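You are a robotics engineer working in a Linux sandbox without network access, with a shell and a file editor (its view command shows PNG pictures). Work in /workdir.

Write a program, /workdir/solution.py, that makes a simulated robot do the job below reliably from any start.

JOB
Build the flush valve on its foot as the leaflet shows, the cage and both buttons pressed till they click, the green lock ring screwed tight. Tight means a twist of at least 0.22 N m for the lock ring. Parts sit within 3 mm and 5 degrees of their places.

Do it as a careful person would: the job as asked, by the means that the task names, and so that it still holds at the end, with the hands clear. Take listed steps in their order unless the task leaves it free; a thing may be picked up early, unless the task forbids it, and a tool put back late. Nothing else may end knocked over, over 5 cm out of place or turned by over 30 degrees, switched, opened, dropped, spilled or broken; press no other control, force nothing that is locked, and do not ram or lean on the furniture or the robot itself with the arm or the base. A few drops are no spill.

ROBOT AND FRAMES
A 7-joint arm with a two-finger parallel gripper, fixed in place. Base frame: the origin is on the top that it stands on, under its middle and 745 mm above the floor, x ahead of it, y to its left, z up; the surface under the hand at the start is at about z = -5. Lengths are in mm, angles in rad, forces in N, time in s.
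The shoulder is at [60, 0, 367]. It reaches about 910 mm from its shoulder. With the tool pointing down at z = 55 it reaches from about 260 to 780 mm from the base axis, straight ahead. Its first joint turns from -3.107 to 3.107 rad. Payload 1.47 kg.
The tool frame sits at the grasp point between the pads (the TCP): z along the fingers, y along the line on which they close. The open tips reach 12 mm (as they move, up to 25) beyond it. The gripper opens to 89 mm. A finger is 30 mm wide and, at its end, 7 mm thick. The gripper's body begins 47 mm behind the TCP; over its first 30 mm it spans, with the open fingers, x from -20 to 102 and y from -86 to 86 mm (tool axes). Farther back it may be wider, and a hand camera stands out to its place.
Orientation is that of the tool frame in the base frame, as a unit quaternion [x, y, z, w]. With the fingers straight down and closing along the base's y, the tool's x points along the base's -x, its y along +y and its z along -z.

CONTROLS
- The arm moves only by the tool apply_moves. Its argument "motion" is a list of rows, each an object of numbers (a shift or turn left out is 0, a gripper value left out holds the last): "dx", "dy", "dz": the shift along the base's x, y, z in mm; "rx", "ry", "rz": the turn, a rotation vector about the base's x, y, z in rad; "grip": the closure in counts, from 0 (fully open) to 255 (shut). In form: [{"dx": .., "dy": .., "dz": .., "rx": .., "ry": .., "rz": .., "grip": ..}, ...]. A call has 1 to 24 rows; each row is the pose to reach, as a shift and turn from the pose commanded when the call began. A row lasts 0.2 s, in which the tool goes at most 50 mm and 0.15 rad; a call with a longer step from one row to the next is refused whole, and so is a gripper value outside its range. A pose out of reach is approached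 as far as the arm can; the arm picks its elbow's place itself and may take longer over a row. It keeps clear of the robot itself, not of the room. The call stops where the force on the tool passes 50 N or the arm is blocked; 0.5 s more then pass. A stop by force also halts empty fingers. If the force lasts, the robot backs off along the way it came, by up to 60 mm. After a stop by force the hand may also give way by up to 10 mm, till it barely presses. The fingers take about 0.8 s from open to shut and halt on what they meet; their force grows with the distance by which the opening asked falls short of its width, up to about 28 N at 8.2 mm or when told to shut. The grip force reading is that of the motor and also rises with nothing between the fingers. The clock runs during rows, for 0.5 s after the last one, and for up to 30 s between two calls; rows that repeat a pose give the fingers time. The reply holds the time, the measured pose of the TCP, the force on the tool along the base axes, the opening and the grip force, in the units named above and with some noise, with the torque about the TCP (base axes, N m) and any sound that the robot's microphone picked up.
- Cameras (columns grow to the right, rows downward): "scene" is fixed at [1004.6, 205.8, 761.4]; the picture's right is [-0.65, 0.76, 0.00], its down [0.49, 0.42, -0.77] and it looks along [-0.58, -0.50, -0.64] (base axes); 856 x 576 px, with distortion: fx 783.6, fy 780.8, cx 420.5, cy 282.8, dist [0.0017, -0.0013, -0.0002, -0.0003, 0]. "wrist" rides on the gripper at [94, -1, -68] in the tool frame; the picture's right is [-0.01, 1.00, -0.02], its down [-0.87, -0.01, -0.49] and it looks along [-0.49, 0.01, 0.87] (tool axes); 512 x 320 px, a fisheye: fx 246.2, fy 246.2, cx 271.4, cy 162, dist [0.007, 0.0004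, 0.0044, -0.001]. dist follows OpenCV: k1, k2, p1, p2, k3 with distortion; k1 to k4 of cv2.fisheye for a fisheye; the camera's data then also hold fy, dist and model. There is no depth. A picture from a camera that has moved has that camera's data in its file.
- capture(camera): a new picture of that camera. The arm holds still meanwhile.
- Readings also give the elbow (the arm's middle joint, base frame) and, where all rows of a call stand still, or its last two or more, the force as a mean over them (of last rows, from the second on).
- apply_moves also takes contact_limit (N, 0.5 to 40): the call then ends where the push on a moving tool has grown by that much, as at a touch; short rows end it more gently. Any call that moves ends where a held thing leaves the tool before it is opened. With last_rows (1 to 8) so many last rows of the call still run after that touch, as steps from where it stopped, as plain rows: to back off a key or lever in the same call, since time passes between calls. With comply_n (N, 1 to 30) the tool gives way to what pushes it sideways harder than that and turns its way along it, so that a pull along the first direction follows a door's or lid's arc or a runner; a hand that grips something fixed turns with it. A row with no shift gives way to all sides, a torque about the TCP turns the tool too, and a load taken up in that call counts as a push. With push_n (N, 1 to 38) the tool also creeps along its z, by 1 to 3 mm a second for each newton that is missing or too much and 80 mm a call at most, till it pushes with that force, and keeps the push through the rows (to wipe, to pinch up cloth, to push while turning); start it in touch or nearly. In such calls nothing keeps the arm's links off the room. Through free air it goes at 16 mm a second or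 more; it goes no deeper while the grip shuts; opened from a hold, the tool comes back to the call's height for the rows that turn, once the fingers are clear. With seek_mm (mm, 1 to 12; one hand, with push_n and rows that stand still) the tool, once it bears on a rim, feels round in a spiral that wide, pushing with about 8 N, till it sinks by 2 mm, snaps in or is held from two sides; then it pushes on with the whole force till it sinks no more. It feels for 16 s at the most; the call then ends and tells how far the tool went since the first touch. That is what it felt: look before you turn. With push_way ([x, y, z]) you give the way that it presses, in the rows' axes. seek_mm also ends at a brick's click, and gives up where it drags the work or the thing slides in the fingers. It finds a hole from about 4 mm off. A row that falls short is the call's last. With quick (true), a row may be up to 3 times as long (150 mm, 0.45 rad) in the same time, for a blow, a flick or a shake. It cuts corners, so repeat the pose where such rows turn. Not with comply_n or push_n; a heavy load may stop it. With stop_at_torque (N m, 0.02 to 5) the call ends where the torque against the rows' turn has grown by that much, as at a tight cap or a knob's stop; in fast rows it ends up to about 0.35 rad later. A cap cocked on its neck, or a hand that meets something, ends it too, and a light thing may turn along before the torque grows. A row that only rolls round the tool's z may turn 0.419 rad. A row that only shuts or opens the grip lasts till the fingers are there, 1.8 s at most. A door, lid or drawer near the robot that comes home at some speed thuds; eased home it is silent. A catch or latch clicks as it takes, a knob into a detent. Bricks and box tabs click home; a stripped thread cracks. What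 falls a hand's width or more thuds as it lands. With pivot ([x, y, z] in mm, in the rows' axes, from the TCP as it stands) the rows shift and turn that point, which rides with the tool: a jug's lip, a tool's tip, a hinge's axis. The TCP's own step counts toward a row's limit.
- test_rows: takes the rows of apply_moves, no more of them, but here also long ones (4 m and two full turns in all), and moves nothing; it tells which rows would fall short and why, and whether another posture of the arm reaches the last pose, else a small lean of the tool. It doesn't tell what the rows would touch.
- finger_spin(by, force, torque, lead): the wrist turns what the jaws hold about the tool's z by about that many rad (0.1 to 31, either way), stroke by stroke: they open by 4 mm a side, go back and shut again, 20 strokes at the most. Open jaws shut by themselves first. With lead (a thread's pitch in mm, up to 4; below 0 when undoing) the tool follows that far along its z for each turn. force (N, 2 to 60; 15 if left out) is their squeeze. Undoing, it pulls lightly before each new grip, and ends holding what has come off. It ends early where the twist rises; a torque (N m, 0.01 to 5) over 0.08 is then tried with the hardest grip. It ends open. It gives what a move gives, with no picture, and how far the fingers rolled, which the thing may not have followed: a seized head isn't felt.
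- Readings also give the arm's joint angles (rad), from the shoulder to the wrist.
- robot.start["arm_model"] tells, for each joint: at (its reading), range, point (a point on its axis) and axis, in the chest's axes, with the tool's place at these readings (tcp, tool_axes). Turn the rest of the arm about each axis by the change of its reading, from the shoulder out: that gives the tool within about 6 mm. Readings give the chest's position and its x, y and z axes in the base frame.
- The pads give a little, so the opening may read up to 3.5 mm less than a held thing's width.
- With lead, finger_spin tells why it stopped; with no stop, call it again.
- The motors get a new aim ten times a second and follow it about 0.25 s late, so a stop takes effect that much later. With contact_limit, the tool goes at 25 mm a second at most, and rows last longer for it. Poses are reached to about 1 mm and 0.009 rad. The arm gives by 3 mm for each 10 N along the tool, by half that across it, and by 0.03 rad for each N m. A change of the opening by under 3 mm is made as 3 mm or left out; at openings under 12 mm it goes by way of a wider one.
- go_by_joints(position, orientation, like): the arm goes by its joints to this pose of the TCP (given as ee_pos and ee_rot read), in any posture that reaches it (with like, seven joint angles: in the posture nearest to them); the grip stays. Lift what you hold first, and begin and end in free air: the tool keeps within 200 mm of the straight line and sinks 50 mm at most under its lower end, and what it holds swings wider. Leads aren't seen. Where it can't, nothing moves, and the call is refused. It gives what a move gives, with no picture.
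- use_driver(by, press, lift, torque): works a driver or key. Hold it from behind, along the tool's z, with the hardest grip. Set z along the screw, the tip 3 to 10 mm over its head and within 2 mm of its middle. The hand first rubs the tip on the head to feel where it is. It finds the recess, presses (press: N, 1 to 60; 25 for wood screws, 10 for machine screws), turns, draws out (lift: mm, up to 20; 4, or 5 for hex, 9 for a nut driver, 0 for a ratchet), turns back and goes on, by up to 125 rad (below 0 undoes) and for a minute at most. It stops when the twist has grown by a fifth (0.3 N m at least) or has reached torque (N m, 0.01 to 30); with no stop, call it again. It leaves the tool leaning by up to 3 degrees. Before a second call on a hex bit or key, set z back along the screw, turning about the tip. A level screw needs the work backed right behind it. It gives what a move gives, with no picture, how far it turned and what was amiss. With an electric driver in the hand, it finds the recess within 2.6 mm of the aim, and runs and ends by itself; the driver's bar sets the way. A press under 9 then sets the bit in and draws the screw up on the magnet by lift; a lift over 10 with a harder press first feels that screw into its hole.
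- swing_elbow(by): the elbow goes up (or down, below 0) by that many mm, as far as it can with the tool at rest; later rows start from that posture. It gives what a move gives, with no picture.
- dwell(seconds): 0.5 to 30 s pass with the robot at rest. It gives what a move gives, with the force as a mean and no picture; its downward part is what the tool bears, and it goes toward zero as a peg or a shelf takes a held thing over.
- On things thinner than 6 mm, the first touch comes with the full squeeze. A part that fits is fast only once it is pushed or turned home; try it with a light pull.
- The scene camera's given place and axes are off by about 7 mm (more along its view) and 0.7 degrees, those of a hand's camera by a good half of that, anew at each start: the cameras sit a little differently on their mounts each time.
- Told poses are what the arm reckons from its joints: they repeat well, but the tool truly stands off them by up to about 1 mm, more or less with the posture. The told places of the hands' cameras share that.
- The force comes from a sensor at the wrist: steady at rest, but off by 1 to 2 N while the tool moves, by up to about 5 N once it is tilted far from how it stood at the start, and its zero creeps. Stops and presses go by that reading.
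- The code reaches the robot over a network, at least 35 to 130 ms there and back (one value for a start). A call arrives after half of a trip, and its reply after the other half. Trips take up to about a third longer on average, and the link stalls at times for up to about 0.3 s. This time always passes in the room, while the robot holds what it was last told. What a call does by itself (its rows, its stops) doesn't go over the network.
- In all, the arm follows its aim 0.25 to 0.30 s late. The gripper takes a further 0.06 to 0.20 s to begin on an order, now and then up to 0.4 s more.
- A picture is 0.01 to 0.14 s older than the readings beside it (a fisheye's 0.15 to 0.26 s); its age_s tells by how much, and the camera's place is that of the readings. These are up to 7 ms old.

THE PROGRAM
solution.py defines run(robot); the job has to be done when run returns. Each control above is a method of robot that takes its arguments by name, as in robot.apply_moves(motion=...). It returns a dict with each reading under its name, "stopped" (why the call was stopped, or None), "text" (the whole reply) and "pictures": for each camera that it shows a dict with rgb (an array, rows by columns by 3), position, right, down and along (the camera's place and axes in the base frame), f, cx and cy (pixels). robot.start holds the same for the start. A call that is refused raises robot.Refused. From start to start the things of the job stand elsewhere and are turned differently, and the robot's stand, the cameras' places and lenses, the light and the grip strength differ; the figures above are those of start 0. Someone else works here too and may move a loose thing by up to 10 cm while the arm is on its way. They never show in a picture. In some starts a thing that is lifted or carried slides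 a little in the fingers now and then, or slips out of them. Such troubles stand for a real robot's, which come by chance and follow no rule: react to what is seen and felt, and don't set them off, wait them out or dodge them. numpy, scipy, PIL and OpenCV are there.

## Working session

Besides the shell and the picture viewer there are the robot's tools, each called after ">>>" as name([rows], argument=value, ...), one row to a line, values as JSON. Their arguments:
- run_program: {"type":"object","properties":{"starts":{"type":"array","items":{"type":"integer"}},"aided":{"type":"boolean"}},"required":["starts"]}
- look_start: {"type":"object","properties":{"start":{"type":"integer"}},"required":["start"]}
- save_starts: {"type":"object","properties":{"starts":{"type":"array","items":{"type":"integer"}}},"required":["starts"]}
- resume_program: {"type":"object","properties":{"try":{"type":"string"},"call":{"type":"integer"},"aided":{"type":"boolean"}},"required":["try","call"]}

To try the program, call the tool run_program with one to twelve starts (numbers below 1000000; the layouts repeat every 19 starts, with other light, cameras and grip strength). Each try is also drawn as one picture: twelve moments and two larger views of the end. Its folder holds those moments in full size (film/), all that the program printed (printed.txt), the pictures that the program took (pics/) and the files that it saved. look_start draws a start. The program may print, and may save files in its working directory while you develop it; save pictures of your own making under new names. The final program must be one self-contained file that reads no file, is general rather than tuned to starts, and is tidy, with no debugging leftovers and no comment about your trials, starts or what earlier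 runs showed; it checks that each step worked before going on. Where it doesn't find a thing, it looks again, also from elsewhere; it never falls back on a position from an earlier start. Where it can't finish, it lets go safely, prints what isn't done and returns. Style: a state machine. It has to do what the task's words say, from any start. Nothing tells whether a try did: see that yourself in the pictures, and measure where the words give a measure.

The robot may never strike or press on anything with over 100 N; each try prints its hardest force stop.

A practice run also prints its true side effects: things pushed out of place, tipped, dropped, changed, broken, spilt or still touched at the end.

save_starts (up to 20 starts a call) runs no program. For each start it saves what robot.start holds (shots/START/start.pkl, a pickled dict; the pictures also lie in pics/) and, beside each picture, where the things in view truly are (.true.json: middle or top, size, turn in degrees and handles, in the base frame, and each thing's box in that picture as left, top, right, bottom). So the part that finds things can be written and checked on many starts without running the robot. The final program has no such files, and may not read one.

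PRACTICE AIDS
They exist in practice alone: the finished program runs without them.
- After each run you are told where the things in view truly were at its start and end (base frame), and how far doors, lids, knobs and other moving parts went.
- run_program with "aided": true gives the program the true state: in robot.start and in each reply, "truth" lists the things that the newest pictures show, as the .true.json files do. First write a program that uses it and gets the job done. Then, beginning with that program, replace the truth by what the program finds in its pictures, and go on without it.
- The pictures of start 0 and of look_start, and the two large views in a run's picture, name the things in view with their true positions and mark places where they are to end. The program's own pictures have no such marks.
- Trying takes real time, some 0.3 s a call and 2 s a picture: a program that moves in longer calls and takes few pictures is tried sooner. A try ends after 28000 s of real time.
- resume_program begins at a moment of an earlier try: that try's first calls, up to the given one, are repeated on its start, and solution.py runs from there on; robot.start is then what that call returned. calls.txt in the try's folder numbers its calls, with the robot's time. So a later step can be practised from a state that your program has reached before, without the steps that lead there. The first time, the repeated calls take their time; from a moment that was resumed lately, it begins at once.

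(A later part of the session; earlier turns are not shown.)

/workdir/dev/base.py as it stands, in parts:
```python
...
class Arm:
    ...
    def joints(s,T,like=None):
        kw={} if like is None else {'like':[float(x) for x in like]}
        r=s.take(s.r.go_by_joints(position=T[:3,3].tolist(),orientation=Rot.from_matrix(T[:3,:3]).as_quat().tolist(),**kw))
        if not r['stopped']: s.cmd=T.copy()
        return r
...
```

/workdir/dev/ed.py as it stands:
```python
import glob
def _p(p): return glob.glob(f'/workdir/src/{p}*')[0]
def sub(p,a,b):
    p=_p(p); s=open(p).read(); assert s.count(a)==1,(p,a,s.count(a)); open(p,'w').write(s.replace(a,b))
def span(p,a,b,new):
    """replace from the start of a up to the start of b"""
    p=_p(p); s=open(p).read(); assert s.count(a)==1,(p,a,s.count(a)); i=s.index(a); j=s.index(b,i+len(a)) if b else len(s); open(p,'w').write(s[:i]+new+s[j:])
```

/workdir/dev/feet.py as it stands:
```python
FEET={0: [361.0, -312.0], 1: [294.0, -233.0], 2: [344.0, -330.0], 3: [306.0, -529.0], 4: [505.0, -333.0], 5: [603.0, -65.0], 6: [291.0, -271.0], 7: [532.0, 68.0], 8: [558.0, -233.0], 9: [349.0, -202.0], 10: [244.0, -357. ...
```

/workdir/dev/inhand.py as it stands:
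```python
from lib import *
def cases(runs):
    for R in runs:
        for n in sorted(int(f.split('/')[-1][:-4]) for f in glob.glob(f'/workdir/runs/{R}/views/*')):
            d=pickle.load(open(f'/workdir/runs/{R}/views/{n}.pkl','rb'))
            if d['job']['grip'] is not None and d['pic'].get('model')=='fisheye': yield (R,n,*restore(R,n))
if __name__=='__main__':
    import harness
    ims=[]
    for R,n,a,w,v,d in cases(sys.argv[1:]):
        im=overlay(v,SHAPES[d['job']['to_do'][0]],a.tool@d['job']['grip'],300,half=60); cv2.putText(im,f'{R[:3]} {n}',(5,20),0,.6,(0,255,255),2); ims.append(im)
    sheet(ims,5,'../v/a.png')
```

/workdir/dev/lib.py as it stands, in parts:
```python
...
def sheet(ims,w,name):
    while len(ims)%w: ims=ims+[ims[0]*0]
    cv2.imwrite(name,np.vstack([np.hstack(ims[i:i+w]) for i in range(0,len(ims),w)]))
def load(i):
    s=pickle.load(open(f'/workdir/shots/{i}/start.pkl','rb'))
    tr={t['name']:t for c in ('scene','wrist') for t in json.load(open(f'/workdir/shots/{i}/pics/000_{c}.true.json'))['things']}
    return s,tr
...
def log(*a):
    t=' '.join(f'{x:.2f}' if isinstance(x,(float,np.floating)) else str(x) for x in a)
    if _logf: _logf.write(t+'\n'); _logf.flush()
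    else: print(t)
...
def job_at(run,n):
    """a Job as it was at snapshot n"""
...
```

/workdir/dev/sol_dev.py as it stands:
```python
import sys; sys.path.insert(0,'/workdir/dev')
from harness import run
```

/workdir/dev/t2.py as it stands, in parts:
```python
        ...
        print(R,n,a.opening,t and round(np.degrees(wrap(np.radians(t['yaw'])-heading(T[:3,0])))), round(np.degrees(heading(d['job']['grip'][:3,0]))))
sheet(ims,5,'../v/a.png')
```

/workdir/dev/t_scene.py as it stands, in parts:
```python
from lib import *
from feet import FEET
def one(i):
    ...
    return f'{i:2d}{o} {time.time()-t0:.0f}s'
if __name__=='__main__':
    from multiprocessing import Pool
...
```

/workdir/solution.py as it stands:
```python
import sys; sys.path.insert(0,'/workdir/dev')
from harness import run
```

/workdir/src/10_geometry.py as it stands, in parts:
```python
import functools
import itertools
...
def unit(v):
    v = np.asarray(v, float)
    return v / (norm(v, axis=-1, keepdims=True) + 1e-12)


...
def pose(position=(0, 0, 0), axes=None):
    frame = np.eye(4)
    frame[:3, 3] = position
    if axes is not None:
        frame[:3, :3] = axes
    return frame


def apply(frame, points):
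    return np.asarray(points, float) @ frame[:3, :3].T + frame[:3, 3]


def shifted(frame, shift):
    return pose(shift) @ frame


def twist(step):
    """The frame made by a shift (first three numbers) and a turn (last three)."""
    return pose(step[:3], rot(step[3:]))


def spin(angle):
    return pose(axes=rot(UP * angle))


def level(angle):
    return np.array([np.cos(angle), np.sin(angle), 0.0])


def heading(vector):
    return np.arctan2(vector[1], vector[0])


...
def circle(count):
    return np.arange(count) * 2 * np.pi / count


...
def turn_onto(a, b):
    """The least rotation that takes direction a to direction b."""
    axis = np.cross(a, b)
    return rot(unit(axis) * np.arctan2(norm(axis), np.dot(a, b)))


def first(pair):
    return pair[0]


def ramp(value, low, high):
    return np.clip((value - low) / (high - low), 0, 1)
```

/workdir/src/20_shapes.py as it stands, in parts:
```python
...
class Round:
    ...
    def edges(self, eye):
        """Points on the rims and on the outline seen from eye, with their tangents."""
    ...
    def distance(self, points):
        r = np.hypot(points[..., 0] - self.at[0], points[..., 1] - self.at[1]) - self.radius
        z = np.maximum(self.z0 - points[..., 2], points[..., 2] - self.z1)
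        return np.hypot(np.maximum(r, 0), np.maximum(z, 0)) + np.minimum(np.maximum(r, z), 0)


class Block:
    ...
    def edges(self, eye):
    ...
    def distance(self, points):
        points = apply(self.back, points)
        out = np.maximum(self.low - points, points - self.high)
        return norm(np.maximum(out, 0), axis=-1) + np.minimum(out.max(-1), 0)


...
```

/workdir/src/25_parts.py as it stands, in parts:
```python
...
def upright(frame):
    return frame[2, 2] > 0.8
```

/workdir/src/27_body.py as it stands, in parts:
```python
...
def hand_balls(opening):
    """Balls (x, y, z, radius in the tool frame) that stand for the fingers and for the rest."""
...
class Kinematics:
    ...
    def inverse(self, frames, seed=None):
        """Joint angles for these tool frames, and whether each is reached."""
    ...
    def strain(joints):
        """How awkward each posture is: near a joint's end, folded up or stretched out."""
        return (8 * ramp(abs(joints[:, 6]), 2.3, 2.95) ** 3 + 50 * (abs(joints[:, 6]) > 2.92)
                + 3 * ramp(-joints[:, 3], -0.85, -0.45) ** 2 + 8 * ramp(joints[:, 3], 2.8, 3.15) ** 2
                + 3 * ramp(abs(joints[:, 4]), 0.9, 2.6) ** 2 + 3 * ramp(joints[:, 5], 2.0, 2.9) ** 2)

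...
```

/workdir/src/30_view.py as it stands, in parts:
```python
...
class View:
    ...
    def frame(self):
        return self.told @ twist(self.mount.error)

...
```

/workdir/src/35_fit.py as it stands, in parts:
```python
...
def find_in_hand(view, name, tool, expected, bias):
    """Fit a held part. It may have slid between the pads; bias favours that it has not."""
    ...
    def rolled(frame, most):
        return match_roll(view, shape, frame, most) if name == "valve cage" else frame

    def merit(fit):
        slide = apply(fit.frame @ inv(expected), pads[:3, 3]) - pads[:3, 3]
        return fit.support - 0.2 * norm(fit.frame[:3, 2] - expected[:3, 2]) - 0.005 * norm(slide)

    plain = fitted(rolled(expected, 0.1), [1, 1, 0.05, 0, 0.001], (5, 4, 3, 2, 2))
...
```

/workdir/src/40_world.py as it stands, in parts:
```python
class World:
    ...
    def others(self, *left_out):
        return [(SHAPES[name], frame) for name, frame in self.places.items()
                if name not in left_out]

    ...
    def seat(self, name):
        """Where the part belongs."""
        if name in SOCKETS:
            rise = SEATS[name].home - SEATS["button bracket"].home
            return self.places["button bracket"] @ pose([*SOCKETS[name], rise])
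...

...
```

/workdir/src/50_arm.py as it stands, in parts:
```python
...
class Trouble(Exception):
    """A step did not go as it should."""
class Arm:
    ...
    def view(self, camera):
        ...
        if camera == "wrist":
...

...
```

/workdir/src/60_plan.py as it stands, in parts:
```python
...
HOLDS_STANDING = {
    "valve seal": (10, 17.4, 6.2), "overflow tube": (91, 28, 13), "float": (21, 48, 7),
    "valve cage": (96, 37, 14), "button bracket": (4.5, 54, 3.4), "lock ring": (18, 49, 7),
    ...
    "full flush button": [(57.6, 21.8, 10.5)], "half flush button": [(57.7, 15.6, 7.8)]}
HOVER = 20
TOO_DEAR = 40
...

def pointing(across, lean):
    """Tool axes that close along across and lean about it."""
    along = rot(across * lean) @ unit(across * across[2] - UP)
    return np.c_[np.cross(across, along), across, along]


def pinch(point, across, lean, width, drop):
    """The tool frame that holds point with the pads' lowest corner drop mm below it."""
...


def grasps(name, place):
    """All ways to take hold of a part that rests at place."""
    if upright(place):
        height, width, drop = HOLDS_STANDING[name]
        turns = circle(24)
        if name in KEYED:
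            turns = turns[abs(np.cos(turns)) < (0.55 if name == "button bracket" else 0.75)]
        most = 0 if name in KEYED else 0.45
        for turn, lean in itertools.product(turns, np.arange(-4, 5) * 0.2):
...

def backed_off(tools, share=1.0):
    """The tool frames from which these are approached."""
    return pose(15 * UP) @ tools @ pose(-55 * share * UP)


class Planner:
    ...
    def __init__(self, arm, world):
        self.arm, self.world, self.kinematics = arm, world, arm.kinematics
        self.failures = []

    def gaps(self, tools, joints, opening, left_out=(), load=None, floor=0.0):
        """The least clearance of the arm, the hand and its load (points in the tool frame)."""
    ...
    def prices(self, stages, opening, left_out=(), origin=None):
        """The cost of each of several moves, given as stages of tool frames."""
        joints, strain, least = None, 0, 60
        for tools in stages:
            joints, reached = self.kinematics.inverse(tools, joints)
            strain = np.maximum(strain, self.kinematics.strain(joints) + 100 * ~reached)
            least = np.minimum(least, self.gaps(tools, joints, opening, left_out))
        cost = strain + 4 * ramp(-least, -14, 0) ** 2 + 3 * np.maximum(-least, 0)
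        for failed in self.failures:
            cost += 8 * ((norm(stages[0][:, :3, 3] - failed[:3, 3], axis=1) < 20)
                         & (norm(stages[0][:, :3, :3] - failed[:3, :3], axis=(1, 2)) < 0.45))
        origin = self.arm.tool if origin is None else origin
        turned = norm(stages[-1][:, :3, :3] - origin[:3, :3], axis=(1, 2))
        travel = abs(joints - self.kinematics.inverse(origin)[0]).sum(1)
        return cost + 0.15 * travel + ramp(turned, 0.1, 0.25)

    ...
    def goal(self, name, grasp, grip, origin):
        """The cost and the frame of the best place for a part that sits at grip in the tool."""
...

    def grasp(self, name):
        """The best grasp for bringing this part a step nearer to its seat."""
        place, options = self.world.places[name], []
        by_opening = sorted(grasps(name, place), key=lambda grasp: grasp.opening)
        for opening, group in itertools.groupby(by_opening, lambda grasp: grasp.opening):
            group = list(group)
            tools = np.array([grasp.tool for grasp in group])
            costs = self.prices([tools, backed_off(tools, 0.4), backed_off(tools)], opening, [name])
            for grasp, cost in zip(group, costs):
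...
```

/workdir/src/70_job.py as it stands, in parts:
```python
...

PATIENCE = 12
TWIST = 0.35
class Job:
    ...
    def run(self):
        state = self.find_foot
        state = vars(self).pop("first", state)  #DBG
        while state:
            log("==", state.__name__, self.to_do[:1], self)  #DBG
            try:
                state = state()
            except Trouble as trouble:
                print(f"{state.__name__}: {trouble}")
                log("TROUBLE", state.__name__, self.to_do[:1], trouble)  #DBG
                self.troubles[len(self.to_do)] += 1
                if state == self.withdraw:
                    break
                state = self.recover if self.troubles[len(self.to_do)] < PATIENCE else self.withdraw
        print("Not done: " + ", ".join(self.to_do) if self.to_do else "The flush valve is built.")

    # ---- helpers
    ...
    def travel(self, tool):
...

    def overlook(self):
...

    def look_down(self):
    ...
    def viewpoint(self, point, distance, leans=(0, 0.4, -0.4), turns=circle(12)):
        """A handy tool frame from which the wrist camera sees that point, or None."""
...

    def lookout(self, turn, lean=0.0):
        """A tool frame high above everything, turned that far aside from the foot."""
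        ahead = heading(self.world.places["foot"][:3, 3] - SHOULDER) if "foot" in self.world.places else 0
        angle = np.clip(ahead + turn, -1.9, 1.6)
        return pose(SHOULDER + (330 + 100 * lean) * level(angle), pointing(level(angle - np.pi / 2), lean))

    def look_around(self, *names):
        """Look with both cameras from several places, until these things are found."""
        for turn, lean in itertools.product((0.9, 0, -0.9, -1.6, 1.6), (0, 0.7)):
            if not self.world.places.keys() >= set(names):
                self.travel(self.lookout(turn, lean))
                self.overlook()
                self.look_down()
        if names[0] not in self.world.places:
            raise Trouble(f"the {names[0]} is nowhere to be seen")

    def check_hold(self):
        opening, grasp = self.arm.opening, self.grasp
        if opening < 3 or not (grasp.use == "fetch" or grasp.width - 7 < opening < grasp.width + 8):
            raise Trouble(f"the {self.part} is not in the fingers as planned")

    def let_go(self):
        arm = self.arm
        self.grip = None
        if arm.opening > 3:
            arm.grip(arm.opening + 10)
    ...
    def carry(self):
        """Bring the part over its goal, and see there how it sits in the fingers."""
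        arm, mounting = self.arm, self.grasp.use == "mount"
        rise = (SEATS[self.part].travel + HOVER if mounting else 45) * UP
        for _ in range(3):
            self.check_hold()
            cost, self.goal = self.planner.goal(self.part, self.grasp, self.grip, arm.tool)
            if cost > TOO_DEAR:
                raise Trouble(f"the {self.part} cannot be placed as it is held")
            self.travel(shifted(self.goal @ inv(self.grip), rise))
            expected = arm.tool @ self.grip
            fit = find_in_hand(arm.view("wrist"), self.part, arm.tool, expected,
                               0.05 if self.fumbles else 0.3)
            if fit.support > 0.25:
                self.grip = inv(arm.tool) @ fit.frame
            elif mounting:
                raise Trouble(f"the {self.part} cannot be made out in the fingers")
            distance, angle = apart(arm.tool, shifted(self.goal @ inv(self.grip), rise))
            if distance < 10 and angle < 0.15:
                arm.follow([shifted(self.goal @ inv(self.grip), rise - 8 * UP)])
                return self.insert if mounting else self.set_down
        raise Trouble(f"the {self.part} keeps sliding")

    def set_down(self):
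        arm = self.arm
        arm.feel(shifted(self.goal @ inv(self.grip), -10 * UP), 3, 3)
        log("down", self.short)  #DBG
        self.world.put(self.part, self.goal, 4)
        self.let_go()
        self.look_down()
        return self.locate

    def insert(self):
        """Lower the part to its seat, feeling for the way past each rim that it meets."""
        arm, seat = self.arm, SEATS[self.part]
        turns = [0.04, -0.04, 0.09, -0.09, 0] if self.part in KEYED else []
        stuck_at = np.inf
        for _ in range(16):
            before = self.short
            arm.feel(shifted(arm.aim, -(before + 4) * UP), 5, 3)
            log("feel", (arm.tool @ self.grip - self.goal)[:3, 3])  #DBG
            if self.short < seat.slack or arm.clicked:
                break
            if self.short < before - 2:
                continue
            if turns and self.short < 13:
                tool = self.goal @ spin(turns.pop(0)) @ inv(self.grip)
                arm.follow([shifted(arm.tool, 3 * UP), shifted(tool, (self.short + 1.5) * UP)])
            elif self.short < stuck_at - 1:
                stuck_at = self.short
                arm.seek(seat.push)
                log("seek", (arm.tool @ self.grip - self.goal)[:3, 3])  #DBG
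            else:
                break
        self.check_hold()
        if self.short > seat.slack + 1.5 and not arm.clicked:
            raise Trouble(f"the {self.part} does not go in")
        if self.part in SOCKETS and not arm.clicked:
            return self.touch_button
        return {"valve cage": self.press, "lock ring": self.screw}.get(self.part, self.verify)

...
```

```bash
cd /workdir && sed -i 's/^from feet import FEET/from feet import FEET\nimport lib; lib.log=lambda *a:0/' dev/t_scene.py && cat > dev/e1.py <<'EOF'
from ed import *
span('60','HOVER = 20','def pointing','''HOLDS_UPTURNED = {"valve seal": (1.3, 48, 9), "button bracket": (4, 54, 6)}
HOVER = 20
FETCH_COST = 9
TOO_DEAR = 60

# A grasp serves to "mount" a part, to "stand" it up, to "turn" it over, or only to "fetch" it
# to a handier spot.
Grasp = namedtuple("Grasp", "tool width opening use cost place")


''')
span('60','def grasps','def backed_off','''def standing_grasps(name, place, play):
    height, width, drop = HOLDS_STANDING[name]
    turns, leans = circle(24), np.arange(-4, 5) * 0.2
    if name in KEYED:
        turns = turns[abs(np.cos(turns)) < (0.55 if name == "button bracket" else 0.75)]
    for turn, lean in itertools.product(turns, leans):
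        tool = pinch(height * UP, level(turn), lean, width, drop)
        use = "mount" if abs(lean) <= (0 if name in KEYED else 0.45) else "fetch"
        rib_hidden = name == "valve cage" and tool[0, 0] < 0
        yield Grasp(place @ tool, width, width + play, use, 4 * abs(lean) + 1.5 * rib_hidden, place)
    if name == "button bracket":
        for turn, lean in itertools.product(circle(2), leans):
            tool = pinch(np.array([44, 0, 16]), level(turn), lean, 16.4, 6.5)
            yield Grasp(place @ tool, 16.4, 16.4 + play, "fetch", 3 + abs(lean), place)


def lying_grasps(name, place, play):
    axis = place[:3, 2]
    side, floor = unit(np.cross(UP, axis)), apply(place, SHAPES[name].points)[:, 2].min() + 0.7
    for flip, lean, roll, (rank, (height, width, drop)) in itertools.product(
            (1, -1), np.arange(-7, 8) * 0.125, np.arange(-3, 4) * 0.2, enumerate(HOLDS_LYING[name])):
        point, opening = apply(place, height * UP), width + play
        drop = min(drop, (point[2] - floor - (opening / 2 + 7) * abs(np.sin(roll))) / np.cos(roll))
        if drop > 3:
            tool = pinch(point, flip * rot(axis * roll) @ side, flip * lean, width, drop)
            cost = 1.5 * rank + 4 * abs(roll) + max(0, 7 - drop)
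            if lean > 0.2:
                use = "mount" if name in SOCKETS else "stand"
                yield Grasp(tool, width, opening, use, cost + 3 * abs(lean - 0.65), place)
            yield Grasp(tool, width, opening, "fetch", cost + abs(lean), place)


def scooping_grasps(place, play):
    """Rough grasps of a lying button, by its stem or from end to end."""
    middle, side = apply(place, 32 * UP), unit(np.cross(UP, place[:3, 2]))
    for flip, lean, skew in itertools.product(
            (1, -1), np.arange(-4, 5) * 0.22, np.r_[np.pi / 2, np.arange(-4, 5) * 0.26]):
        width, room = (8, 24 * abs(skew)) if skew < 1.1 else (63, 3)
        tool = pinch(middle, flip * rot(UP * skew) @ side, lean, width, middle[2] - place[2, 3] + 3)
        for aside in (0, -9, 9) if skew > 1.1 and abs(lean) < 0.1 else (0,):
            cost = 1 + 2 * abs(np.sin(2 * skew)) + abs(lean) + abs(aside) / 9
            yield Grasp(tool @ pose([aside, 0, 0]), width, width + room + play, "fetch", cost, place)


def upturned_grasps(name, place, play):
    height, width, drop = HOLDS_UPTURNED[name]
    for turn, lean in itertools.product(circle(2 if name in KEYED else 24), np.arange(-12, 13) * 0.1):
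        across = place[:3, :3] @ level(np.pi / 2 + turn)
        tool = pinch(apply(place, height * UP), across, lean, width, drop)
        if abs(lean) > 0.3 and abs(across[2]) < 0.15:
            yield Grasp(tool, width, width + play, "turn", 0, place)
        yield Grasp(tool, width, width + play, "fetch", abs(lean) + 3 * abs(across[2]), place)


def grasps(name, place):
    """All ways to take hold of a part that rests at place, with ample and with little play."""
    for play, cost in ((18, 0), (8, 2.5)):
        if upright(place):
            ways = standing_grasps(name, place, play)
        elif name in HOLDS_UPTURNED:
            ways = upturned_grasps(name, place, play)
        else:
            ways = lying_grasps(name, place, play)
            if name in SOCKETS:
                ways = itertools.chain(ways, scooping_grasps(place, play))
        yield from (grasp._replace(cost=grasp.cost + cost) for grasp in ways)


def laid(name, grasp):
    """How the part is to meet the table, with its middle over the origin. One that is turned
    over is set on its edge, a little past the point of balance."""
    shape, axes, axis = SHAPES[name], grasp.place[:3, :3], grasp.place[:3, 2]
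    if grasp.use == "turn":
        target = rot(1.85 * unit(np.cross(grasp.tool[:3, 2], -UP))) @ -UP
    else:
        rests = [STANDING] if grasp.use == "stand" else LOOKS[name].rests
        rise = min((rest[2, 2] for rest in rests), key=lambda rise: abs(rise - axis[2]))
        target = np.sqrt(1 - min(1, rise ** 2)) * level(heading(axis)) + rise * UP
    axes = turn_onto(axis, target) @ axes
    return pose(-axes @ shape.middle * (1, 1, 0) - (shape.points @ axes[2]).min() * UP, axes)


''')
sub('60','''        self.failures = []
''','''        self.failures = []
        self.fetches = Counter()
''')
sub('60','+ 3 * np.maximum(-least, 0)','+ 5 * np.maximum(-least, 0)')
sub('27','+ 50 * (abs(joints[:, 6]) > 2.92)','+ 99 * (abs(joints[:, 6]) > 2.92)')
span('60','    def grasp(self, name)','    def way','''    def priced(self, name, options):
        """The grasps with the cost of getting at them added, the cheapest first."""
        result = []
        for opening in {grasp.opening for grasp in options}:
            group = [grasp for grasp in options if grasp.opening == opening]
            tools = np.array([grasp.tool for grasp in group])
            costs = self.prices([tools, backed_off(tools, 0.4), backed_off(tools)], opening, [name])
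            for grasp, cost in zip(group, costs):
                shape, place = SHAPES[name], grasp.place
                if cost < TOO_DEAR and name in KEYED:
                    balls = hand_balls(round(grasp.width))[0]
                    depth = balls[:, 3] - shape.distance(place, apply(grasp.tool, balls[:, :3]))
                    cost += 4 * max(0, depth.max() - 0.6)
                if not upright(place) and grasp.use != "fetch":
                    sight = unit(apply(place, shape.middle) - apply(grasp.tool, EYE))
                    cost += 2 * ramp(abs(sight @ place[:3, 2]), 0.85, 0.95)
                result.append(grasp._replace(cost=grasp.cost + cost))
        return sorted(result, key=lambda grasp: grasp.cost)

    def grasp(self, name):
        """The best grasp for bringing this part a step nearer to its seat."""
        def onward(grasp):
            grip = inv(grasp.tool) @ grasp.place
            key = grasp.use, *grip[:3, 2].round(2), *(grip[:3, 0] * (name in KEYED)).round(1)
            if key not in known and len(known) < 40:
                known[key] = self.goal(name, grasp, grip, grasp.tool)[0]
            return known.get(key, TOO_DEAR)

        options = sorted(grasps(name, self.world.places[name]), key=lambda grasp: grasp.cost)
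        direct = [grasp for grasp in options if grasp.use != "fetch"]
        best, lowest, extra, known = None, TOO_DEAR, 0, {}
        for group in (direct, [grasp for grasp in options if grasp.use == "fetch"]):
            for grasp in self.priced(name, [grasp for grasp in group if grasp.cost + extra < lowest]):
                if grasp.cost + extra + 1.5 < lowest and grasp.cost + extra + onward(grasp) < lowest:
                    best, lowest = grasp, grasp.cost + extra + onward(grasp)
            if lowest < FETCH_COST or group is not direct:
                break
            known.clear()
            extra = FETCH_COST * (1 + self.fetches[name]) + min([15, *map(onward, direct[:6])])
        if best is None:
            raise Trouble(f"no way to take the {name}")
        log("grasp", name, best.use, best.width, "cost", best.cost, lowest, "play", best.opening - best.width, "z", best.tool[:3, 2], "x", best.tool[:3, 0])  #DBG
        return best

''')
EOF
./py e1.py; cat > dev/t_near.py <<'EOF'
"""planner coverage for parts dropped next to / on the foot's plate"""
from lib import *
import lib,harness; lib.log=lambda *a:0
def snaps(R):
    out={}
    for f in sorted(glob.glob(f'/workdir/runs/{R}/snap/*'),key=lambda f:int(f.split('/')[-1][:-4])):
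        d=pickle.load(open(f,'rb'))
        if d['state']=='approach': out.setdefault(d['job']['to_do'][0],int(f.split('/')[-1][:-4]))
    return out
def one(arg):
    R,name,n=arg; rng=np.random.default_rng(n); j=job_at(R,n); w=j.world; P=j.planner; F=w.places['foot']; S=SHAPES[name]; o=[]; t=time.time()
    for k in range(N):
        if k:
            ri=rng.integers(len(LOOKS[name].rests)); rest=spin(rng.uniform(0,7))@LOOKS[name].rests[ri]; on=k%4==3 and name not in('valve cage',)
            d=level(rng.uniform(0,7)); g=rng.uniform(0,12)
            for r in range(0,300):
                f=shifted(rest,F[:3,3]+r*d+on*18.5*UP); pts=apply(f,S.points)
                if min(sh.distance(fr,pts+on*7*UP).min() for sh,fr in w.others(name))>(g/2 if on else g): break
            w.put(name,f,1)
        else: ri=on=0
        try:
            G=P.grasp(name); q=P.kinematics.inverse(G.tool)[0]; gp=P.gaps(G.tool[None],q,G.opening,[name])[0]; o.append('%s%d%s%.0f%s'%('^'*on,ri,G.use[0],G.cost,'!%.0f'%gp if gp<-.5 else ''))
        except Trouble: o.append('%s%dNONE'%('^'*on,ri))
    return '%s %-17s %s  %.1fs'%(R[-2:],name,' '.join(o),(time.time()-t)/N)
N=12
if __name__=='__main__':
    from multiprocessing import Pool
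    for r in Pool(2).imap(one,[(R,k,n) for R in sys.argv[1:] for k,n in snaps(R).items()]): print(r)
EOF
time ./py t_near.py 024_start8
```

```text
t8 valve seal        0m0 0m2 1f3 ^0m3 0m2 0m1 0m2 ^0m2 1t5 0f7 1f3 ^0m3  0.9s
t8 overflow tube     0m3 1s4 0m0 ^0m0 0m1 1NONE 1s9 ^1s16!-2 1s3 1s4 1s6 ^0m0  0.6s
t8 float             0m1 0m3 1f5 ^1f11 1s5 0m4 0m3 ^1s58!-9 0m2 1NONE 0m2 ^1s4  0.7s
t8 valve cage        0f1 0s2 0s5 1m1 0s8 1m0 0s3 0s2 0s4 1m1 1m1 1m1  0.6s
t8 button bracket    0m2 1t2 0NONE ^0f4 1t4 0NONE 1f1 ^0f5 1t3 1t56!-10 1t23!-3 ^1t32!-5  0.9s
t8 lock ring         0m3 1s10 1f4 ^0m4 1s3 0m4 0m3 ^0m3 1f2 1f2 0m3 ^1s15  0.7s
t8 half flush button 0f4 0f3 0m2 ^0m14 0m2 0m4 0f3 ^0m10 0f2 0f3 0f1 ^0f6  0.9s
t8 full flush button 0m10 0m3 0m5 ^0m6 0m3 0m5 0m5 ^0m7 0m3 0m3 0m11 ^0m6  0.7s
real	0m37.453s
user	1m12.520s
sys	0m0.253s
```

```bash
cd /workdir && cat > dev/t1.py <<'EOF'
from t_near import *
R='024_start8'; ims=[]
for name,n in snaps(R).items():
    rng=np.random.default_rng(n); j=job_at(R,n); w=j.world; P=j.planner; F=w.places['foot']; S=SHAPES[name]
    for k in range(1,12):
        ri=rng.integers(len(LOOKS[name].rests)); rest=spin(rng.uniform(0,7))@LOOKS[name].rests[ri]; on=k%4==3 and name not in('valve cage',)
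        d=level(rng.uniform(0,7)); g=rng.uniform(0,12)
        if (name,k) not in [('overflow tube',5),('float',7),('float',9),('button bracket',2),('button bracket',5),('button bracket',9),('button bracket',10),('button bracket',11)]: continue
        for r in range(0,300):
            f=shifted(rest,F[:3,3]+r*d+on*18.5*UP); pts=apply(f,S.points)
            if min(sh.distance(fr,pts+on*7*UP).min() for sh,fr in w.others(name))>(g/2 if on else g): break
        w.put(name,f,1); im=np.zeros((360,360,3),np.uint8)+255
        for m,fr in w.places.items():
            for p in apply(fr,SHAPES[m].edges(UP*1e3)[0]): cv2.circle(im,tuple(((p-F[:3,3])[:2]*[1,-1]+180).astype(int).tolist()),1,(0,0,255) if m==name else (0,0,0),-1)
        ims.append(im)
sheet(ims,4,'../v/a.png')
EOF
./py t1.py
```

```text
(no output)
```

View /workdir/v/a.png

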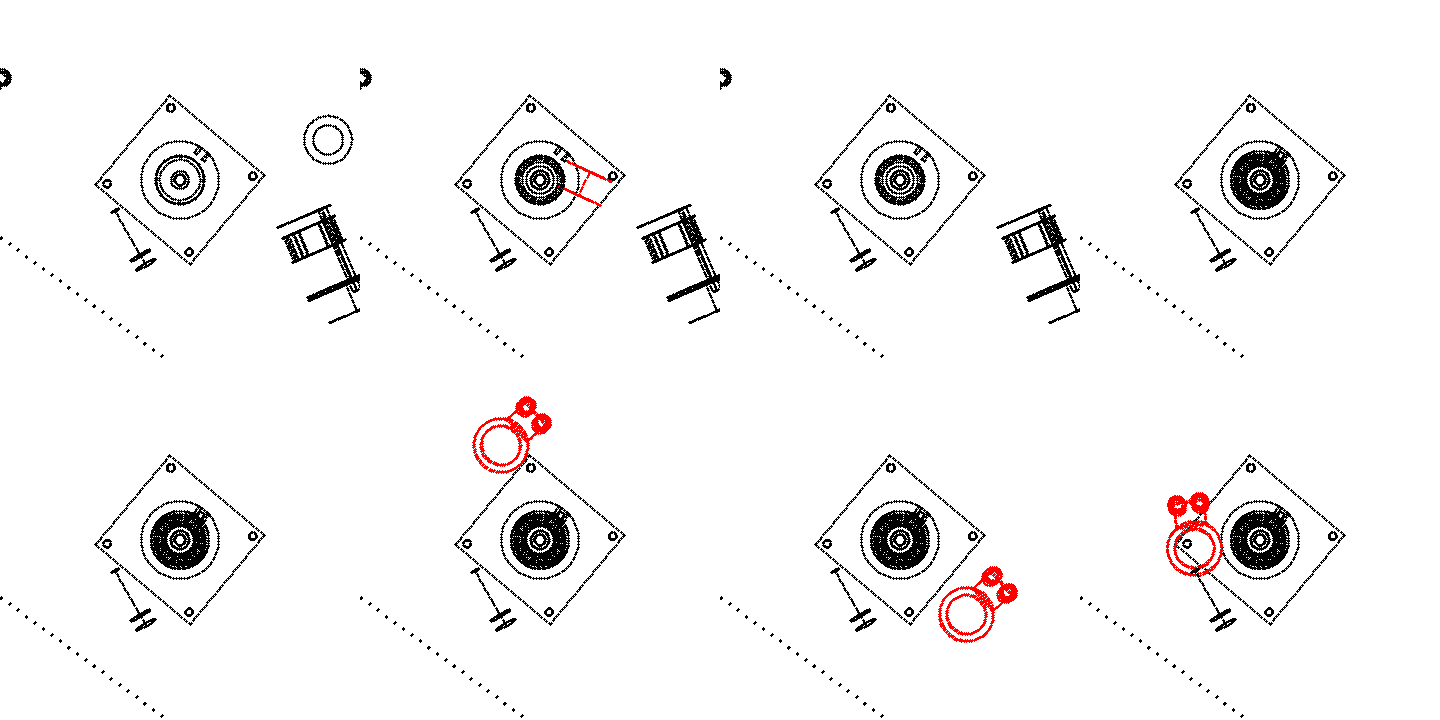

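```bash
cd /workdir && cat > dev/e1.py <<'EOF'
from ed import *
span('60','def scooping_grasps','def upturned_grasps','''def stem_grasps(place, play):
    """Rough grasps of a lying button by its stem, which the fingers may meet askew."""
    middle, side = apply(place, 32 * UP), unit(np.cross(UP, place[:3, 2]))
    for flip, lean, skew in itertools.product((1, -1), np.arange(-4, 5) * 0.22, np.arange(-4, 5) * 0.26):
        tool = pinch(middle, flip * rot(UP * skew) @ side, lean, 8, middle[2] - place[2, 3] + 3)
        cost = 1 + 2 * abs(np.sin(2 * skew)) + abs(lean)
        yield Grasp(tool, 8, 8 + play + 24 * abs(skew), "fetch", cost, place)


def endwise_grasps(name, place, play):
    """Rough grasps from end to end, for a part whose sides cannot be got at."""
    shape, index = SHAPES[name], 0 if name == "button bracket" else 2
    middle, width = apply(place, shape.middle), (shape.high - shape.low)[index]
    drop = min(12, middle[2] - apply(place, shape.points)[:, 2].min() - 1)
    if width + play < WIDE and abs(place[2, index]) < 0.6:
        for turn, lean, aside in itertools.product(circle(2), np.arange(-4, 5) * 0.22, (0, -8, 8)):
            tool = pinch(middle, level(heading(place[:3, index]) + turn), lean, width, drop)
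            if aside * tool[2, 0] < 0.1:
                cost = 1 + abs(lean) + abs(aside) / 8
                yield Grasp(tool @ pose([aside, 0, 0]), width, width + play, "fetch", cost, place)


''')
sub('60','''            if name in SOCKETS:
                ways = itertools.chain(ways, scooping_grasps(place, play))
        yield from (grasp._replace(cost=grasp.cost + cost) for grasp in ways)
''','''        by_stem = stem_grasps(place, play) if name in SOCKETS and not upright(place) else []
        for grasp in (*ways, *by_stem, *endwise_grasps(name, place, play)):
            yield grasp._replace(cost=grasp.cost + cost)
''')
sub('60','''            if aside * tool[2, 0] < 0.1:
                cost = 1 + abs(lean) + abs(aside) / 8
                yield Grasp(tool @ pose([aside, 0, 0]), width, width + play, "fetch", cost, place)
''','''            tool = shifted(tool, aside * level(heading(tool[:3, 0])))
            if abs(apply(inv(tool), middle)[0]) < 12:
                yield Grasp(tool, width, width + play, "fetch", 1 + abs(lean) + abs(aside) / 8, place)
''')
# job
span('70','''        state = self.find_foot
''','''        print("Not done''','''        state = self.find_foot
        state = vars(self).pop("first", state)  #DBG
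        while state:
            log("==", state.__name__, self.to_do[:1], self)  #DBG
            try:
                state = state()
            except (Trouble, ArithmeticError, LookupError, ValueError, cv2.error) as trouble:
                print(f"{state.__name__}: {trouble}")
                log("TROUBLE", state.__name__, self.to_do[:1], trouble, "" if isinstance(trouble, Trouble) else "\\n" + __import__("traceback").format_exc())  #DBG
                self.troubles[len(self.to_do)] += 1
                if state == self.withdraw:
                    break
                state = self.recover if self.troubles[len(self.to_do)] < PATIENCE else self.withdraw
''')
sub('70','PATIENCE = 12','PATIENCE = 15')
span('70','    def lookout','    def check_hold','''    def lookout(self, turn, lean=0.0):
        """A tool frame high above everything, turned that far aside from the foot."""
        ahead = heading(self.world.places["foot"][:3, 3] - SHOULDER) if "foot" in self.world.places else 0
        angle = np.clip(ahead + turn, -1.9, 1.6)
        return pose(SHOULDER + (340 + 250 * lean) * level(angle), pointing(level(angle - np.pi / 2), lean))

    def look_around(self, *names):
        """Look with both cameras from several places, until these things are found."""
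        world = self.world
        tools = [self.lookout(*at) for at in itertools.product((0.9, 0, -0.9, -1.6, 1.6), (0, 0.7))]
        if self.calibrated and names[0] not in world.places:
            middle = world.seat(names[0])[:3, 3]
            tools[1:1] = [self.viewpoint(middle, 150, turns=side + np.array([-0.5, 0, 0.5]))
                          for side in circle(3)]
        for tool in tools:
            if tool is not None and not world.places.keys() >= set(names):
                with contextlib.suppress(Trouble):
                    self.travel(tool)
                self.overlook()
                self.look_down()
        if names[0] not in world.places:
            world.refuted.clear()
            raise Trouble(f"the {names[0]} is nowhere to be seen")

''')
sub('10','import functools','import contextlib\nimport functools')
sub('70','''            expected = arm.tool @ self.grip
            fit = find_in_hand(arm.view("wrist"), self.part, arm.tool, expected,
                               0.05 if self.fumbles else 0.3)
            if fit.support > 0.25:
                self.grip = inv(arm.tool) @ fit.frame
''','''            narrowed = min(1, arm.opening / self.grasp.width) if self.part == "valve seal" else 1
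            squash = inv(self.grip) @ np.diag([1, narrowed, 1, 1]) @ self.grip
            fit = find_in_hand(arm.view("wrist"), self.part, arm.tool, arm.tool @ self.grip @ squash,
                               0.03 if self.fumbles else 0.2)
            if fit.support > 0.3:
                self.grip = inv(arm.tool) @ fit.frame @ inv(squash)
''')
sub('60','"valve seal": (10, 17.4, 6.2)','"valve seal": (10, 17.8, 6.2)')
sub('70','''        self.world.put(self.part, self.goal, 4)
        self.let_go()
        self.look_down()
        return self.locate
''','''        if self.grasp.use != "turn":
            self.world.put(self.part, self.goal, 4)
        self.let_go()
        self.look_down()
        self.planner.set_downs[self.part, self.grasp.use] += 1
        if self.planner.set_downs[self.part, self.grasp.use] > 4:
            raise Trouble(f"the {self.part} does not stay as it is put")
        return self.locate
''')
sub('60','self.fetches = Counter()','self.set_downs = Counter()')
sub('60','(1 + self.fetches[name])','(1 + min(2, self.set_downs[name, "fetch"]))')
EOF
./py e1.py; cat > dev/t_hand.py <<'EOF'
from inhand import *
import harness,lib
def one(R):
    o=[]; rng=np.random.default_rng(0)
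    for R,n,a,w,v,d in cases([R]):
        name=d['job']['to_do'][0]; G=Grasp(*d['job']['grasp']); g=d['job']['grip']; L=[]
        if n>400: break
        lib.log=lambda *x:L.append(x)
        sq=inv(g)@np.diag([1,min(1,a.opening/17.8) if name=='valve seal' else 1,1,1])@g
        f=find_in_hand(v,name,a.tool,a.tool@g@sq,.2); x=L[0]; t=d['truth'].get(name); T=f.frame@inv(sq)
        e=norm(t['centre']-apply(T,SHAPES[name].middle)) if t else 0
        P=a.tool@pose(16*UP); E=P@twist([rng.uniform(-4,4),0,0,0,rng.uniform(-.35,.35),0])@inv(P); h=find_in_hand(v,name,a.tool,shifted(E@f.frame,rng.uniform(0,6)*UP),.2)
        de=norm((h.frame-f.frame)[:2,3]),57*norm((h.frame-f.frame)[:3,2])
        o.append('%d%s:%.2f/%.2f%s%s%s%s'%(n,name.split()[0 if name in SOCKETS else -1][:2]+G.use[0].upper(),x[1],x[4],x[-1][:1],'!E%.0f'%e if e>2.5 else '','y%.0f'%x[2][2] if abs(x[2][2])>2 else '','!P%.0f,%.0f'%de if (de[0]>2.5 or de[1]>4) and G.use=='mount' else ''))
    return R[-1]+' '+' '.join(o)
if __name__=='__main__':
    from multiprocessing import Pool
    for r in Pool(2).imap(one,sys.argv[1:]): print(r)
EOF
time ./py t_hand.py 023_start0 023_start1 023_start5 024_start2 024_start4 024_start6 024_start8 024_start9
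```

```text
0 35seM:0.65/0.84S!E3 54tuM:0.69/0.76 72flM:0.81/0.84 93caS:0.58/0.79S!E4y-2 111caM:0.70/0.81 135brM:0.71/0.88 171riM:0.88/0.94 199haM:0.62/0.81S!E4!P5,7 219fuF:0.86/0.95 238fuM:0.91/0.90!P8,7
1 35seM:0.79/0.79 54tuM:0.55/0.65!P15,12 86flM:0.85/0.88 107caF:0.65/0.65!E5 126caS:0.36/0.75S!E6 128caS:0.79/0.79!E5 146caM:0.52/0.73Sy-7 169brM:0.68/0.84 187riM:0.82/0.87 214haF:0.71/0.78 234haM:0.83/0.81!P4,4 258fuM:0.90/0.89
5 35seM:0.44/0.70S!E6!P1,9 55tuM:0.50/0.65!P3,3 91flM:0.82/0.84 111caS:0.61/0.73!E6y-13 134caM:0.71/0.68 171brM:0.77/0.82 207riM:0.89/0.96 234haF:0.22/0.47S!E19 236haF:0.52/0.55!E9 256haM:0.83/0.91!P8,7 280fuM:0.86/0.84!P3,4
2 35seM:0.88/0.88 56tuM:0.74/0.79 74flM:0.88/0.87 94caS:0.84/0.86 113caM:0.73/0.63 134brM:0.74/0.91 152riM:0.93/0.97 180haM:0.87/0.91!P3,5 207fuM:0.88/0.89
4 35seM:0.85/0.86 56tuM:0.64/0.66 74flM:0.82/0.83 143caS:0.38/0.77S 161caM:0.79/0.79 183brM:0.78/0.86 201riM:0.95/0.95 228haM:0.82/0.89!P4,5 252fuF:0.79/0.81 272fuM:0.51/0.55!P8,7
6 35seM:0.73/0.80!P1,9 37seM:0.35/0.75S!E3 46seM:0.36/0.69S!E3 56seF:0.33/0.70S 74seM:0.71/0.78 95tuM:0.56/0.65!E3 113flM:0.72/0.83 136caS:0.33/0.73S!E4y15 170caM:0.73/0.73y-4 197caM:0.42/0.69Sy-14 199caM:0.72/0.71 222brF:0.59/0.84S 240brM:0.70/0.74 261riM:0.74/0.91 292haM:0.95/0.87!P5,6 318fuF:0.17/0.33S!E53 342fuF:0.78/0.80 375fuF:0.88/0.87 393fuF:0.86/0.84
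8 35seM:0.75/0.76 56tuM:0.70/0.74!P16,12 74flM:0.84/0.86 97caS:0.77/0.78y8 117caM:0.62/0.76 139brM:0.54/0.86S 172riM:0.84/0.93 198haF:0.95/0.96 233haM:0.81/0.94
9 35seM:0.71/0.71!P1,9 56tuM:0.54/0.62!E3!P15,12 74flM:0.81/0.83 95caS:0.47/0.68S!E5y6 114caM:0.70/0.70 137brM:0.56/0.79S 156riM:0.70/0.84 186haM:0.88/0.93 213fuM:0.79/0.85
real	0m43.230s
user	1m20.666s
sys	0m0.320s
```

```bash
cd /workdir && for R in runs/02[34]*; do echo -n "$(basename $R): "; grep "^truth in hand" $R/log.txt | python3 -c "
import sys,re,math
print(' '.join('%.0f%s'%(math.hypot(*n[:3]),'/t%d'%(n[3]-n[4]) if abs(n[3]-n[4])>1 else '') for n in ([float(x) for x in re.findall(r'-?\d+\.?\d*',l)] for l in sys.stdin)))"; done; ./sm 023_start0 | grep -E "half|cage st|seal"; ./sm 023_start1 | grep -E "cage"; ./sm 023_start5 | grep -E "half|seal|cage"
```

```text
023_start0: 0 1 1 4 0 1 1 1 1 1
023_start1: 1 1 1 5 3 5 1 1 1 1 1 1
023_start5: 1 3 1 5 0 1 0 23/t2 9/t23 1 1
024_start2: 1 1 1 1 2 2 1 2 1
024_start3: 1
024_start4: 1 1 1 6/t6 1 1 1 1 1 2/t3
024_start6: 2 17/t9 16/t6 16/t6 0 2 0 3 1 3/t3 0 2 1 1 1 34/t4 1 2 0 1 0 1 1 2 1 1 1 1 1 1 1 1 1 1 1 2
024_start8: 1 1 1 1 1 1 1/t180 1 1
024_start9: 1 2 1 5 2 2 2 1 1
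26 seal mount 17: L0.00 H0.75/0.78 f37.9 s-1.5 V0.85/0.84/0.7 
83 cage stand 58: L-2124.21 TRUE(2 -3 2 t0) H0.51/0.70 d-2.3 
189 half mount 15: L-0.00 H0.53/0.77 f0.7 snap12 V0.78/0.68/0.1 
97 cage fetch 58: L-0.00 TRUE(-0 4 3 t1) H0.54/0.57 d-5.0 
116 cage stand 58: L-0.01 TRUE(-1 1 2 t0) H0.31/0.68 SLID(3,120) TRUE(5 -2 0 t0) H0.67/0.67 d0.4 
137 cage mount 37: L0.00 H0.50/0.57 f1.3 snap28 V0.83/0.61/0.9 
26 seal mount 17: L0.00 H0.26/0.32 f37.0 s-1.0 V0.85/0.82/0.5 
101 cage stand 58: L0.00 TRUE(-5 -0 1 t0) H0.48/0.57 d-0.2 
124 cage mount 37: L0.00 H0.53/0.54 f1.4 snap20 V0.70/0.49/0.3 
225 half fetch 63: L-0.00 TRUE(-22 5 0 t2) H0.17/0.48 SLID(20,26) TRUE(8 0 5 t23) H0.45/0.50 d5.6 
245 half mount 15: L0.00 H0.79/0.87 f1.5 snap20 V0.63/0.73/0.2 
```

```bash
cd /workdir && cat > dev/e1.py <<'EOF'
from ed import *
sub('35','''        return fit.support - 0.2 * norm(fit.frame[:3, 2] - expected[:3, 2]) - 0.005 * norm(slide)
''','''        tilt = fit.frame[:3, 2] - expected[:3, 2]
        return fit.support - 0.2 * norm(tilt) - 0.15 * np.tanh(norm(slide) / 6)
''')
sub('70','0.03 if self.fumbles else 0.2)','0.03 if self.fumbles else 0.25)')
sub('70','if self.short > seat.slack + 1.5 and not arm.clicked:','if not (arm.clicked or -3.3 < self.short < seat.slack + 1.5):')
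sub('70','-(before + 4) * UP','-(before + 5) * UP')
EOF
./py e1.py; ./py t_hand.py 023_start0 023_start1 023_start5 024_start2 024_start4 024_start6 024_start8 024_start9 | tr ' ' '\n' | grep -E '^[0-9]$|[0-9]S' | tr '\n' ' '; cp dev/sol_dev.py solution.py
```

```text
0 1 126caS:0.36/0.66S 146caM:0.52/0.70Sy-7 5 35seM:0.44/0.63S!E6!P1,9 234haF:0.22/0.43S!E19 2 4 143caS:0.38/0.68S 6 37seM:0.35/0.67S!E3 46seM:0.36/0.61S!E3 56seF:0.33/0.62S 136caS:0.33/0.67S!E4y15 197caM:0.42/0.65Sy-14 222brF:0.59/0.79S 318fuF:0.17/0.28S!E53 8 139brM:0.54/0.81S 9 95caS:0.47/0.66S!E5y6 137brM:0.56/0.74S 
```

>>> run_program(starts=[3,6,8,10,11,12], aided=true)

```text
start 3: the program ran to its end; ended at 714 s after 329 calls; force stops 0; side effects: none; picture: runs/025_start3/film.png
truly, at the start (base frame, mm): valve seal middle [533.0, -296.0, 1.0], turned 145.0 degrees; overflow tube middle [138.0, -488.0, 46.0], turned 65.0 degrees; float middle [322.0, -412.0, 8.0], turned -148.0 degrees; button bracket middle [436.0, -470.0, 4.0], turned -134.0 degrees; valve cage middle [241.0, -692.0, 20.0], turned 8.0 degrees; lock ring middle [431.0, -645.0, 6.0], turned 51.0 degrees; full flush button middle [94.0, -352.0, 2.0], turned 35.0 degrees; half flush button middle [217.0, -386.0, 0.0], turned -74.0 degrees; button stand middle [339.0, -196.0, 7.0], turned -37.0 degrees
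truly, at the end (base frame, mm): valve seal middle [303.0, -546.0, 33.0], turned 149.0 degrees; overflow tube middle [303.0, -545.0, 81.0], turned 64.0 degrees; button bracket middle [291.0, -546.0, 108.0], turned -88.0 degrees; valve cage middle [300.0, -545.0, 72.0], turned -88.0 degrees; lock ring middle [303.0, -545.0, 119.0], turned -43.0 degrees; full flush button middle [259.0, -536.0, 134.0], turned 88.0 degrees; half flush button middle [260.0, -559.0, 134.0], turned 172.0 degrees; button stand middle [339.0, -196.0, 7.0], turned -37.0 degrees
pick: the valve seal has moved
pick: the part slipped out of the fingers
pick: the part slipped out of the fingers
pick: the part slipped out of the fingers
pick: the full flush button has moved
The flush valve is built.

start 6: the program ran to its end; ended at 657 s after 287 calls; force stops 0; side effects: none; picture: runs/025_start6/film.png
truly, at the start (base frame, mm): valve seal middle [539.0, -203.0, 1.0], turned 139.0 degrees; overflow tube middle [484.0, -282.0, 46.0], turned 95.0 degrees; float middle [312.0, -58.0, 8.0], turned 154.0 degrees; button bracket middle [177.0, -139.0, 4.0], turned 172.0 degrees; valve cage middle [204.0, -272.0, 22.0], turned -33.0 degrees; lock ring middle [409.0, -293.0, 6.0], turned -5.0 degrees; full flush button middle [336.0, -187.0, 2.0], turned 48.0 degrees; half flush button middle [457.0, -163.0, 0.0], turned 64.0 degrees; leaflet middle [232.0, -475.0, 126.0], turned 169.0 degrees; button stand middle [620.0, -362.0, 7.0], turned 121.0 degrees
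truly, at the end (base frame, mm): valve seal middle [312.0, -257.0, 33.0], turned 139.0 degrees; overflow tube middle [312.0, -257.0, 81.0], turned 89.0 degrees; button bracket middle [314.0, -245.0, 108.0], turned 173.0 degrees; valve cage middle [313.0, -254.0, 72.0], turned 174.0 degrees; lock ring middle [312.0, -257.0, 119.0], turned -81.0 degrees; full flush button middle [329.0, -215.0, 134.0], turned 42.0 degrees; half flush button middle [306.0, -213.0, 134.0], turned 64.0 degrees; leaflet middle [232.0, -475.0, 126.0], turned 169.0 degrees
pick: the part slipped out of the fingers
The flush valve is built.

start 8: the program ran to its end; ended at 585 s after 253 calls; force stops 0; side effects: none; picture: runs/025_start8/film.png
truly, at the start (base frame, mm): valve seal middle [516.0, 27.0, 1.0], turned -167.0 degrees; overflow tube middle [637.0, -538.0, 46.0], turned -109.0 degrees; float middle [694.0, -196.0, 7.0], turned -1.0 degrees; button bracket middle [341.0, -120.0, 3.0], turned 52.0 degrees; valve cage middle [692.0, -321.0, 20.0], turned 23.0 degrees; lock ring middle [797.0, -142.0, 5.0], turned 125.0 degrees; full flush button middle [497.0, -293.0, 1.0], turned 176.0 degrees; half flush button middle [786.0, -359.0, -1.0], turned -161.0 degrees; leaflet middle [367.0, -407.0, 126.0], turned 143.0 degrees
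truly, at the end (base frame, mm): valve seal middle [547.0, -236.0, 33.0], turned -163.0 degrees; overflow tube middle [546.0, -236.0, 81.0], turned -109.0 degrees; button bracket middle [554.0, -227.0, 107.0], turned 141.0 degrees; valve cage middle [548.0, -234.0, 71.0], turned 141.0 degrees; lock ring middle [546.0, -236.0, 118.0], turned 120.0 degrees; full flush button middle [582.0, -209.0, 134.0], turned 149.0 degrees; half flush button middle [564.0, -195.0, 134.0], turned 56.0 degrees; leaflet middle [367.0, -407.0, 126.0], turned 143.0 degrees
The flush valve is built.

start 10: the program ran to its end; ended at 558 s after 249 calls; force stops 0; side effects: none; picture: runs/025_start10/film.png
truly, at the start (base frame, mm): valve seal middle [435.0, -348.0, 1.0], turned -3.0 degrees; overflow tube middle [368.0, -412.0, 46.0], turned 98.0 degrees; float middle [0.0, -251.0, 7.0], turned -91.0 degrees; button bracket middle [185.0, -178.0, 3.0], turned 73.0 degrees; valve cage middle [51.0, -384.0, 20.0], turned -134.0 degrees; lock ring middle [180.0, -450.0, 5.0], turned 48.0 degrees; full flush button middle [502.0, -240.0, 1.0], turned 21.0 degrees; half flush button middle [512.0, -635.0, -1.0], turned -89.0 degrees; leaflet middle [148.0, -648.0, 126.0], turned 176.0 degrees
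truly, at the end (base frame, mm): valve seal middle [237.0, -353.0, 33.0], turned -9.0 degrees; overflow tube middle [238.0, -354.0, 81.0], turned 91.0 degrees; button bracket middle [239.0, -341.0, 107.0], turned 174.0 degrees; valve cage middle [238.0, -350.0, 71.0], turned 174.0 degrees; lock ring middle [238.0, -353.0, 118.0], turned 36.0 degrees; full flush button middle [254.0, -311.0, 133.0], turned 5.0 degrees; half flush button middle [231.0, -309.0, 133.0], turned -92.0 degrees; leaflet middle [148.0, -648.0, 126.0], turned 176.0 degrees
The flush valve is built.

start 11: the program ran to its end; ended at 616 s after 277 calls; force stops 0; side effects: none; picture: runs/025_start11/film.png
truly, at the start (base frame, mm): valve seal middle [477.0, 572.0, 2.0], turned 144.0 degrees; overflow tube middle [167.0, 488.0, 47.0], turned -102.0 degrees; float middle [207.0, 431.0, 9.0], turned 42.0 degrees; button bracket middle [200.0, 329.0, 5.0], turned -83.0 degrees; valve cage middle [382.0, 304.0, 24.0], turned 124.0 degrees; lock ring middle [340.0, 671.0, 7.0], turned 52.0 degrees; full flush button middle [295.0, 521.0, 3.0], turned 73.0 degrees; half flush button middle [618.0, 525.0, 1.0], turned 71.0 degrees
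truly, at the end (base frame, mm): valve seal middle [341.0, 385.0, 34.0], turned 144.0 degrees; overflow tube middle [342.0, 384.0, 82.0], turned -101.0 degrees; button bracket middle [333.0, 393.0, 109.0], turned -135.0 degrees; valve cage middle [339.0, 387.0, 73.0], turned -133.0 degrees; lock ring middle [342.0, 385.0, 120.0], turned 42.0 degrees; full flush button middle [318.0, 423.0, 135.0], turned 40.0 degrees; half flush button middle [302.0, 407.0, 135.0], turned 91.0 degrees; leaflet middle [542.0, 235.0, 127.0], turned -132.0 degrees
pick: the half flush button is not in the fingers as planned
pick: the half flush button is not in the fingers as planned
The flush valve is built.

start 12: the program ran to its end; ended at 542 s after 223 calls; force stops 0; side effects: none; picture: runs/025_start12/film.png
truly, at the start (base frame, mm): valve seal middle [381.0, 152.0, 6.0], turned 84.0 degrees; overflow tube middle [213.0, -46.0, 51.0], turned -91.0 degrees; float middle [106.0, -292.0, 12.0], turned -65.0 degrees; button bracket middle [216.0, -189.0, 8.0], turned 83.0 degrees; valve cage middle [479.0, -47.0, 25.0], turned 32.0 degrees; lock ring middle [268.0, 54.0, 10.0], turned -116.0 degrees; full flush button middle [482.0, 74.0, 6.0], turned 81.0 degrees; half flush button middle [463.0, 235.0, 5.0], turned -140.0 degrees; leaflet middle [485.0, -318.0, 131.0], turned -145.0 degrees
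truly, at the end (base frame, mm): valve seal middle [349.0, -75.0, 38.0], turned 84.0 degrees; overflow tube middle [349.0, -75.0, 86.0], turned -94.0 degrees; button bracket middle [341.0, -66.0, 112.0], turned -138.0 degrees; valve cage middle [347.0, -73.0, 76.0], turned -138.0 degrees; lock ring middle [349.0, -75.0, 123.0], turned -130.0 degrees; full flush button middle [328.0, -35.0, 139.0], turned 46.0 degrees; half flush button middle [311.0, -51.0, 139.0], turned 75.0 degrees; leaflet middle [485.0, -318.0, 131.0], turned -145.0 degrees
The flush valve is built.
```

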